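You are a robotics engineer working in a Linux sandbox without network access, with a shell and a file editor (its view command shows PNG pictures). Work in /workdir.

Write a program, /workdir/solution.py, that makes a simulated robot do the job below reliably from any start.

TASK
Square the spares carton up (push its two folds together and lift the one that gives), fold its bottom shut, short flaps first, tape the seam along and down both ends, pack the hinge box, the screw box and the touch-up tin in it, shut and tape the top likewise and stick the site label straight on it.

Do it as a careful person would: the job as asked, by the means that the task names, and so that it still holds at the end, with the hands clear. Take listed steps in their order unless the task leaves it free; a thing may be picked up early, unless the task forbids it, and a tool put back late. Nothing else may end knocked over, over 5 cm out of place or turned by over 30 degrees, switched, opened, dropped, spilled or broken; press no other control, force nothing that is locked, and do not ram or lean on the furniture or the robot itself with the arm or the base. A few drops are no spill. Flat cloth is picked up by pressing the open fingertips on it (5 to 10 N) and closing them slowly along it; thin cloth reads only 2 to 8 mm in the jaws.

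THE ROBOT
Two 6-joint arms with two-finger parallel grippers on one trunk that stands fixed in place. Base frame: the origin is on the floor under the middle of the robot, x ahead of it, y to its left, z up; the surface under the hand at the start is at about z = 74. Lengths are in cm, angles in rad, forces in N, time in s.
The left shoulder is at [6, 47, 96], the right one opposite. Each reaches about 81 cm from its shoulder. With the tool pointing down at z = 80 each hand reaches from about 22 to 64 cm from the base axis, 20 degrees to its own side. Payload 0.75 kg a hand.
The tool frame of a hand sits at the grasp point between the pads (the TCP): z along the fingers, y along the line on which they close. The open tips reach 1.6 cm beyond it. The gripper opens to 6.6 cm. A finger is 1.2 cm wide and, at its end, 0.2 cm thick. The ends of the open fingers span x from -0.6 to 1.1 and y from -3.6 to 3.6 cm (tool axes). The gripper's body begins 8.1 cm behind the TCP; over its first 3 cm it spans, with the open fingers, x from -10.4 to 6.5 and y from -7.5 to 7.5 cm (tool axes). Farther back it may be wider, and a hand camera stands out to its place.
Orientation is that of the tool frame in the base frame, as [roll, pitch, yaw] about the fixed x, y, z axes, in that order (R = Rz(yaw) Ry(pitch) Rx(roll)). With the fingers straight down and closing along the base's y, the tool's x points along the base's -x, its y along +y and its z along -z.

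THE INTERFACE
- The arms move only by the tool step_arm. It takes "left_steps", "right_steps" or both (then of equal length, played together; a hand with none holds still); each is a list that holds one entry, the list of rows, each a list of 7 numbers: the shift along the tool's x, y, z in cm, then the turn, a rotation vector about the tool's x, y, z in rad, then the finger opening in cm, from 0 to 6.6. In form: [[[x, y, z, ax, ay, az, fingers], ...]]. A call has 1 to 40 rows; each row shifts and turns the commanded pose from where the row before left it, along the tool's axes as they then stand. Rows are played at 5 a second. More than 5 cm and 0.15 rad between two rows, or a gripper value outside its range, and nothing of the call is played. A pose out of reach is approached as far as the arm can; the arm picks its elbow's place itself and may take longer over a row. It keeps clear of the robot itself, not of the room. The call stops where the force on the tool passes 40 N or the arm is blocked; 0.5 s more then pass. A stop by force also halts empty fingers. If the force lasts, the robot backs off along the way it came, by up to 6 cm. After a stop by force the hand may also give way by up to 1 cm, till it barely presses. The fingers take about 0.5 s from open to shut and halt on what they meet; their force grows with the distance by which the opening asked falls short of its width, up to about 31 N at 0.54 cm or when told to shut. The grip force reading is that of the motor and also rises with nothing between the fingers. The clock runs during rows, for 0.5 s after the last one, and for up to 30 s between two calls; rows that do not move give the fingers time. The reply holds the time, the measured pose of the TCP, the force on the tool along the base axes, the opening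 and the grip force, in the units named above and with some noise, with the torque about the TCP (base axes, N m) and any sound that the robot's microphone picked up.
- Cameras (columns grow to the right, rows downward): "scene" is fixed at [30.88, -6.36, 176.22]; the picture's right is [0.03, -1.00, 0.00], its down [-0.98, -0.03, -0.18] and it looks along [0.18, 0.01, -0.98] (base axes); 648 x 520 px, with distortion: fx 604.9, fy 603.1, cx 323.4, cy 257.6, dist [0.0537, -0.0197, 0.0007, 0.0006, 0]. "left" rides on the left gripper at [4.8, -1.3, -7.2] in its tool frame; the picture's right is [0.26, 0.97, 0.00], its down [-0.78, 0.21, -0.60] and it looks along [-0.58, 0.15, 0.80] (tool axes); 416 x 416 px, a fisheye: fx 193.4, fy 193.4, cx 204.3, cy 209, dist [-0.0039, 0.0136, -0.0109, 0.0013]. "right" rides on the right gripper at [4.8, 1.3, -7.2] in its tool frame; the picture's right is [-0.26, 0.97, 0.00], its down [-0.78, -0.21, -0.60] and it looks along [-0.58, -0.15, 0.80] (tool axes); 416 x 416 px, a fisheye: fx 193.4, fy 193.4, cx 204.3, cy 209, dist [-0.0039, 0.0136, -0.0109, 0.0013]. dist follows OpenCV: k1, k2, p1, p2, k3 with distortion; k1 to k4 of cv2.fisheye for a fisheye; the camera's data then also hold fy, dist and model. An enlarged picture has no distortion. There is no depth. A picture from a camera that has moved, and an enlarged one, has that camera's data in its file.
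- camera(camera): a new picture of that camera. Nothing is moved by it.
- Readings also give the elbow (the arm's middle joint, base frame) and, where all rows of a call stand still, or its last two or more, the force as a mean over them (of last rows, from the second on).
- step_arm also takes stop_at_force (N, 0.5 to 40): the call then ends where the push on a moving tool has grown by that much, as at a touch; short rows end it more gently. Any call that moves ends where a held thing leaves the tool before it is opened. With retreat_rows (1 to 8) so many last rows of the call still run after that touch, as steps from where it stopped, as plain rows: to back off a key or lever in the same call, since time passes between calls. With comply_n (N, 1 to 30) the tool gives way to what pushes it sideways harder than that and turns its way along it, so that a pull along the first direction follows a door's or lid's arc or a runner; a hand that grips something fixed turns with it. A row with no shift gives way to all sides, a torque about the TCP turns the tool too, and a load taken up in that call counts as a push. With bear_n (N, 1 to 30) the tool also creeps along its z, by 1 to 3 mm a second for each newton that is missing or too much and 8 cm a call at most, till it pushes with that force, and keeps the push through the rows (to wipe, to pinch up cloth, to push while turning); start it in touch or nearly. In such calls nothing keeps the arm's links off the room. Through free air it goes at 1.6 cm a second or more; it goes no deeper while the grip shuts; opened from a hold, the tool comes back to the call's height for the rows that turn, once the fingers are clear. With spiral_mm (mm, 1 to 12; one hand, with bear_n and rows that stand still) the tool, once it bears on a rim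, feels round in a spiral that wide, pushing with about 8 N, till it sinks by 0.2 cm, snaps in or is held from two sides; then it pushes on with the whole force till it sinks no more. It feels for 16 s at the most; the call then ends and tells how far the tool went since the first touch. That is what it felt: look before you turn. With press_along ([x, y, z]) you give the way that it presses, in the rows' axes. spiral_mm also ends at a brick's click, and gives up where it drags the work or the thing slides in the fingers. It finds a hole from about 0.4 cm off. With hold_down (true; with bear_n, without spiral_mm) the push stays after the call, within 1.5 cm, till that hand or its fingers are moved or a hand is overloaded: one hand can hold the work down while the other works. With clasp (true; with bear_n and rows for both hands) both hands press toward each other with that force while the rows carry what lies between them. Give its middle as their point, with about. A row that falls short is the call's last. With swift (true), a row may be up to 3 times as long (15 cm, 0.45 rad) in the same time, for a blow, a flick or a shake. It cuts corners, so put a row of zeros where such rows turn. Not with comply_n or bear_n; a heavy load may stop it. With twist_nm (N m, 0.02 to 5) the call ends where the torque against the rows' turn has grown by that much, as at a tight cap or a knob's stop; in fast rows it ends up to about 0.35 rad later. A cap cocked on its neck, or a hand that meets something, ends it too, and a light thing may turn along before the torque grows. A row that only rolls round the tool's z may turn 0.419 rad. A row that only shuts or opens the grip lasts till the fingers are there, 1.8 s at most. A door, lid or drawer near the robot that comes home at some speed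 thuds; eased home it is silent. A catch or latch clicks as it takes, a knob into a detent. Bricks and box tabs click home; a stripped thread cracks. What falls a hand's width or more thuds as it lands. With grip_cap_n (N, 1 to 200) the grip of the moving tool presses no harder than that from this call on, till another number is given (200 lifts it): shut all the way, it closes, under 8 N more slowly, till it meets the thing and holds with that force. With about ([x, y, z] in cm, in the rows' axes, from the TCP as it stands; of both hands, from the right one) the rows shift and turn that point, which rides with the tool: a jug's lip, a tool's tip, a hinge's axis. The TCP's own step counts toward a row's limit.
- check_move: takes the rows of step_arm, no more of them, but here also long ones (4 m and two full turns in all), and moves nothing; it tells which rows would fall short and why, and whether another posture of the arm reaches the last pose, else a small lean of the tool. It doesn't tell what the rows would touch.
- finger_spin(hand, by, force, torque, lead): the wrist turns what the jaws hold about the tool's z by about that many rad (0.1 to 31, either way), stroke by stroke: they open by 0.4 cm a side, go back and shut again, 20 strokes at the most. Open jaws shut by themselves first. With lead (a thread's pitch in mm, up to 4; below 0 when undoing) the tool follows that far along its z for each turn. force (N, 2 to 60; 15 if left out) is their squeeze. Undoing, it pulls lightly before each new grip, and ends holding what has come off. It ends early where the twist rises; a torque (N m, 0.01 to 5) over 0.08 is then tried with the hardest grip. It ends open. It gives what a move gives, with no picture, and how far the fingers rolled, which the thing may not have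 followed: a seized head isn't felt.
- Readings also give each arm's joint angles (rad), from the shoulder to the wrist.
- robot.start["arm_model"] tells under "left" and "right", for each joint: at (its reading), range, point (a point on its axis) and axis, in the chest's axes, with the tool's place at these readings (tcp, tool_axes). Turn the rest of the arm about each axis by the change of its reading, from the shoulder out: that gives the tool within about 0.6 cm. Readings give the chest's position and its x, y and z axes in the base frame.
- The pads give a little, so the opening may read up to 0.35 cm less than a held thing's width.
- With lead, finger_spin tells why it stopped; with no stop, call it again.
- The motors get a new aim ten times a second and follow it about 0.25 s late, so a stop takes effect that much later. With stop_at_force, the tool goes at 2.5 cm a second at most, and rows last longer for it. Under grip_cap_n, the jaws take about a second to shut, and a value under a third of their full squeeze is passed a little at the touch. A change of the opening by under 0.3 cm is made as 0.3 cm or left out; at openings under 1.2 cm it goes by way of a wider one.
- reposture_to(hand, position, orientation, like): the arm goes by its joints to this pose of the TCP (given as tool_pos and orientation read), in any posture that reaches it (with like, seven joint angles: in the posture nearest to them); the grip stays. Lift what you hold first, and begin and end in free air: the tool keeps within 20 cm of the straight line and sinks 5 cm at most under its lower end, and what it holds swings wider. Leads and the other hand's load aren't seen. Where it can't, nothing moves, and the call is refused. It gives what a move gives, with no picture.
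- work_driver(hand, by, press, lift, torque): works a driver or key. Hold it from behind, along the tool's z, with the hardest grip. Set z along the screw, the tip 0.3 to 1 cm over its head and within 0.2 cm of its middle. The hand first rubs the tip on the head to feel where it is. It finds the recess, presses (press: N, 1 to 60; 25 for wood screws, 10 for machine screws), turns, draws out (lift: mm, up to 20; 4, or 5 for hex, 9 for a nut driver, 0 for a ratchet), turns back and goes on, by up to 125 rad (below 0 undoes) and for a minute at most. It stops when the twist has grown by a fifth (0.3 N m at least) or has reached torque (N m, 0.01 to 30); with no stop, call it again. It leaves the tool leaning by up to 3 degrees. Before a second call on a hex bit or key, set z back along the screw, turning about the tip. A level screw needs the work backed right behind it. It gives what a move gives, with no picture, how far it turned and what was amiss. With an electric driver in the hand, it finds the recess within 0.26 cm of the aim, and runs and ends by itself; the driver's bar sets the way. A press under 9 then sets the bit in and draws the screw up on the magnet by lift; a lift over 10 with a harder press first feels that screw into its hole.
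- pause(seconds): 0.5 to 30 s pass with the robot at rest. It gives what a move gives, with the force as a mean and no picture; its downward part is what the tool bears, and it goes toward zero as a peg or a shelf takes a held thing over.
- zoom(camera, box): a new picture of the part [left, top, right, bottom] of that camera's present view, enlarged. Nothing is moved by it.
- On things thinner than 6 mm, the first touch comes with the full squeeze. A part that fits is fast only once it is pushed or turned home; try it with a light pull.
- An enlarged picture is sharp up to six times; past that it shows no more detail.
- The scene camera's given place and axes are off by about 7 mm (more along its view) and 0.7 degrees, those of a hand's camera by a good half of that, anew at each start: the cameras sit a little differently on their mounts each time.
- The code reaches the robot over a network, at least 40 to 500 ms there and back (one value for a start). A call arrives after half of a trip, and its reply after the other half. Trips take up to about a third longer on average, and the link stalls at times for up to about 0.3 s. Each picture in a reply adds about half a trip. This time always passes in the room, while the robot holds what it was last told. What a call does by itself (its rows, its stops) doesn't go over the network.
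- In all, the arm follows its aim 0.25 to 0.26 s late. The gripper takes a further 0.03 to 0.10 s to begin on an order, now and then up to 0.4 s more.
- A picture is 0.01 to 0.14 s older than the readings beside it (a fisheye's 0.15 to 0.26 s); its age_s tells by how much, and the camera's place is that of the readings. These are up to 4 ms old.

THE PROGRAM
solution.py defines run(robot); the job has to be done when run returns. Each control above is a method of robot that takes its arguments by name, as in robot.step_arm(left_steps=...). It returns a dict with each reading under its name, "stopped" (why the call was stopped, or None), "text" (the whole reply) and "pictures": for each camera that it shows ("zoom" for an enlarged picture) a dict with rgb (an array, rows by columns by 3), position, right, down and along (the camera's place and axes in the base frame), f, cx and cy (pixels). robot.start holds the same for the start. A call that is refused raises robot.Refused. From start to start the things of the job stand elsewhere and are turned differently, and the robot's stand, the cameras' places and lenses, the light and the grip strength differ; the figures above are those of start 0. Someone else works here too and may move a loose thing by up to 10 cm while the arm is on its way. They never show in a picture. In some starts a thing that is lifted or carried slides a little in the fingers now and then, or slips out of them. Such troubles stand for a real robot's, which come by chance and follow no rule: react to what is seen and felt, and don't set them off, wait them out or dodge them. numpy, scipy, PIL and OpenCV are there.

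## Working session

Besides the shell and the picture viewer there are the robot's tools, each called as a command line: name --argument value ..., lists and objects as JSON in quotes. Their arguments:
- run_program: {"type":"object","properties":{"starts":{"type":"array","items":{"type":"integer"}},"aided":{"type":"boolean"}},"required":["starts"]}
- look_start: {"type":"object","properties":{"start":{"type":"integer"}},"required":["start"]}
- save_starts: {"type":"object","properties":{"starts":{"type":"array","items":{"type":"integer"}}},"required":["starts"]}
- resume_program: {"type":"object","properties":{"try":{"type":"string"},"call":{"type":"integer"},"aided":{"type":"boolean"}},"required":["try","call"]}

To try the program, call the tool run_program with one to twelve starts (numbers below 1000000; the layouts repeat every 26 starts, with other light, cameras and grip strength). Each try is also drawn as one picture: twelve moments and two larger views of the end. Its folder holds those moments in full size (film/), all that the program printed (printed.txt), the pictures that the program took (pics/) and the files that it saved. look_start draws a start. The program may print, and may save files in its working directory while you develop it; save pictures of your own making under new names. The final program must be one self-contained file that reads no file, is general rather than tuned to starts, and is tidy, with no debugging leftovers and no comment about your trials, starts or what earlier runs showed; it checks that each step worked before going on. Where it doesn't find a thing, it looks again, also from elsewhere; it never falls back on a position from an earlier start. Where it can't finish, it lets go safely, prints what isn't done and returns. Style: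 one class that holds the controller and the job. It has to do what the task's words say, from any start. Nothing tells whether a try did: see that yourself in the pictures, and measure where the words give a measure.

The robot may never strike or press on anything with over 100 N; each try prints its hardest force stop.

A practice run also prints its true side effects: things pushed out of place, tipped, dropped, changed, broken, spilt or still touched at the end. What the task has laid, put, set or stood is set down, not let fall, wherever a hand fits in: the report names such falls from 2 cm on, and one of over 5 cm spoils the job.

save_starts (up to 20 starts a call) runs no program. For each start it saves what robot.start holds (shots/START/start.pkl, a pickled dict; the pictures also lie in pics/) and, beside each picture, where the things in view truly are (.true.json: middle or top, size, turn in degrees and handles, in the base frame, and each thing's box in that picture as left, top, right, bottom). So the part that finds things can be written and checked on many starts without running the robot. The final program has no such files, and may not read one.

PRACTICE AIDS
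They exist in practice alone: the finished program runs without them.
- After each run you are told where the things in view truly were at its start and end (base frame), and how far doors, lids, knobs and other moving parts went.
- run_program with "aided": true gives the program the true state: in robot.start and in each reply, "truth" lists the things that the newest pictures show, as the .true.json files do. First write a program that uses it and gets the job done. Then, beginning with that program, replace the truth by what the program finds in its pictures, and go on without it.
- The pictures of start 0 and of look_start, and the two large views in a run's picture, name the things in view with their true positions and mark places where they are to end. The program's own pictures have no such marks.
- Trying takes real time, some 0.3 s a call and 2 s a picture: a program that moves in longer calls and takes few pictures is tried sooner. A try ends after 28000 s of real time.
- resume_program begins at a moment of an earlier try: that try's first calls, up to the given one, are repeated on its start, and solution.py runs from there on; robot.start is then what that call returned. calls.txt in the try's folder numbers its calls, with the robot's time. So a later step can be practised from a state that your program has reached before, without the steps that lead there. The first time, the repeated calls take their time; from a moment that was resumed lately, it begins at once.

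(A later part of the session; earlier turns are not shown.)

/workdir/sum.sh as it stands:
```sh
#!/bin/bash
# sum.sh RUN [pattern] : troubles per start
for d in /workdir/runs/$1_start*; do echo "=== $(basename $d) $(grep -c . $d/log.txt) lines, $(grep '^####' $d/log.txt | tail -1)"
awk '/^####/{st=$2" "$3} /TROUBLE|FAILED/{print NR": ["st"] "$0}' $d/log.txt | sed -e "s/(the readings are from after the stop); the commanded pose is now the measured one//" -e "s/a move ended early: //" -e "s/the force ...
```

```bash
cd /workdir && ./sum.sh 095 | cut -c1-220 | head -120
```

```text
=== 095_start28 154 lines, #### 3 square_up t=171 cpu=20 mem=218
107: [3 square_up]  the carton did not stay open [square_up, 1812]
122: [3 square_up]  stopped in row 3 left hand:  57 N  [square_up, 1809]
137: [3 square_up]  stopped in row 3 left hand:  58 N  [square_up, 1809]
152: [3 square_up]  stopped in row 4 left hand:  58 N  [square_up, 1809]
154: [3 square_up] FAILED repeatedly
=== 095_start31 201 lines, #### 3 square_up t=223 cpu=28 mem=218
130: [3 square_up]  stopped in row 11 right hand: the arm was blocked hand on something outside; the commanded pose is now the measured one [square_up, 1805, lever, 1788]
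151: [3 square_up]  stopped in row 2 left hand:  40 N  [square_up, 1805, lever, 1791]
199: [3 square_up]  stopped in row 10 right hand: the arm was blocked hand on something outside; the commanded pose is now the measured one [square_up, 1805, lever, 1788]
201: [3 square_up] FAILED repeatedly
=== 095_start34 534 lines, #### 14 stick_label t=1133 cpu=68 mem=219
345: [10 pack_tin]   find tin FAILED share [0.22 0.  ] [30.  31.2 -0. ] true [  29.8   31.  -164. ]
=== 095_start35 124 lines, #### 3 square_up t=153 cpu=23 mem=219
82: [3 square_up]  stopped in row 10 right hand: the arm was blocked hand on something outside; the commanded pose is now the measured one [square_up, 1805, lever, 1788]
102: [3 square_up]  stopped in row 10 right hand: the arm was blocked hand on something outside; the commanded pose is now the measured one [square_up, 1805, lever, 1788]
122: [3 square_up]  stopped in row 10 right hand: the arm was blocked hand on something outside; the commanded pose is now the measured one [square_up, 1805, lever, 1788]
124: [3 square_up] FAILED repeatedly
=== 095_start38 578 lines, #### 14 stick_label t=1378 cpu=59 mem=218
134: [3 square_up]  stopped in row 11 right hand: the arm was blocked hand on something outside; the commanded pose is now the measured one [square_up, 1805, lever, 1788]
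=== 095_start41 248 lines, #### 3 square_up t=232 cpu=19 mem=218
181: [3 square_up]  the carton did not stay open [square_up, 1812]
207: [3 square_up]  the carton did not stay open [square_up, 1812]
222: [3 square_up]  stopped in row 7 left hand:  51 N  [square_up, 1809]
240: [3 square_up]  stopped in row 5 left hand:  41 N  [square_up, 1811, transform, 1817]
242: [3 square_up] FAILED square_up
=== 095_start42 709 lines, #### 14 stick_label t=1397 cpu=77 mem=218
119: [3 square_up]  stopped in row 11 right hand: the arm was blocked hand on something outside; the commanded pose is now the measured one [square_up, 1805, lever, 1788]
440: [10 pack_tin]   find tin FAILED share [0.34 0.34] [32.8 39.1  0. ] true [ 32.4  38.7 -64. ]
541: [12 shut]  the tape does not take [tape, 1937, coax, 1356]
660: [14 stick_label]  the label is not over the carton [stick_label, 1968, label_error, 2128, label_error, 1988]
677: [14 stick_label]  the left hand cannot reach [39. -6. 92.] [stick_label, 1972, rows, 1073, posture, 1059]
692: [14 stick_label]  the label is not over the carton [stick_label, 1968, label_error, 2128, label_error, 1988]
707: [14 stick_label]  the label is not over the carton [stick_label, 1968, label_error, 2128, label_error, 1988]
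709: [14 stick_label] FAILED repeatedly
=== 095_start45 391 lines, #### 6 shut t=352 cpu=34 mem=219
43: [2 make_room]   find screw box FAILED share [0.28 0.28] [39.9  0.5 10.3] true [39.3  0.7 11. ]
56: [2 make_room]   find screw box FAILED share [0.38 0.38] [50.8 25.2  0. ] true [50.1 25.3  0. ]
269: [6 shut]  stopped in row 1 right hand:  40 N  [tape, 1939, lay_gun_down, 1929]
302: [6 shut]  the tape does not take [tape, 1937, coax, 1356]
348: [6 shut]  the tape does not take [tape, 1937, coax, 1356]
389: [6 shut]  the tape does not take [shut, 1943, tape, 1937, coax, 1356]
391: [6 shut] FAILED repeatedly
=== 095_start47 153 lines, #### 3 square_up t=175 cpu=20 mem=218
107: [3 square_up]  the carton did not stay open [square_up, 1812]
122: [3 square_up]  stopped in row 7 left hand:  44 N  [square_up, 1809]
137: [3 square_up]  stopped in row 7 left hand:  42 N  [square_up, 1809]
151: [3 square_up]  stopped in row 7 left hand:  42 N  [square_up, 1809]
153: [3 square_up] FAILED repeatedly
=== 095_start49 203 lines, #### 3 square_up t=218 cpu=25 mem=213
149: [3 square_up]  the carton did not stay open [square_up, 1812]
175: [3 square_up]  the carton did not stay open [square_up, 1812]
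185: [3 square_up]  the work is out of reach [square_up, 1809, approach, 1583]
195: [3 square_up]  the work is out of reach [square_up, 1809, approach, 1583]
197: [3 square_up] FAILED square_up
=== 095_start63 327 lines, #### 7 turn_over t=655 cpu=39 mem=215
301: [7 turn_over]  out of reach [turn_over, 1891, approach, 1583, travel, 1235]
313: [7 turn_over]  out of reach [turn_over, 1891, approach, 1583, travel, 1235]
325: [7 turn_over]  out of reach [turn_over, 1891, approach, 1583, travel, 1235]
327: [7 turn_over] FAILED repeatedly
=== 095_start70 183 lines, #### 3 square_up t=191 cpu=20 mem=219
120: [3 square_up]  the carton did not stay open [square_up, 1812]
135: [3 square_up]  stopped in row 4 left hand:  53 N  [square_up, 1809]
160: [3 square_up]  the carton did not stay open [square_up, 1812]
175: [3 square_up]  stopped in row 7 left hand:  44 N  [square_up, 1809]
177: [3 square_up] FAILED square_up
```

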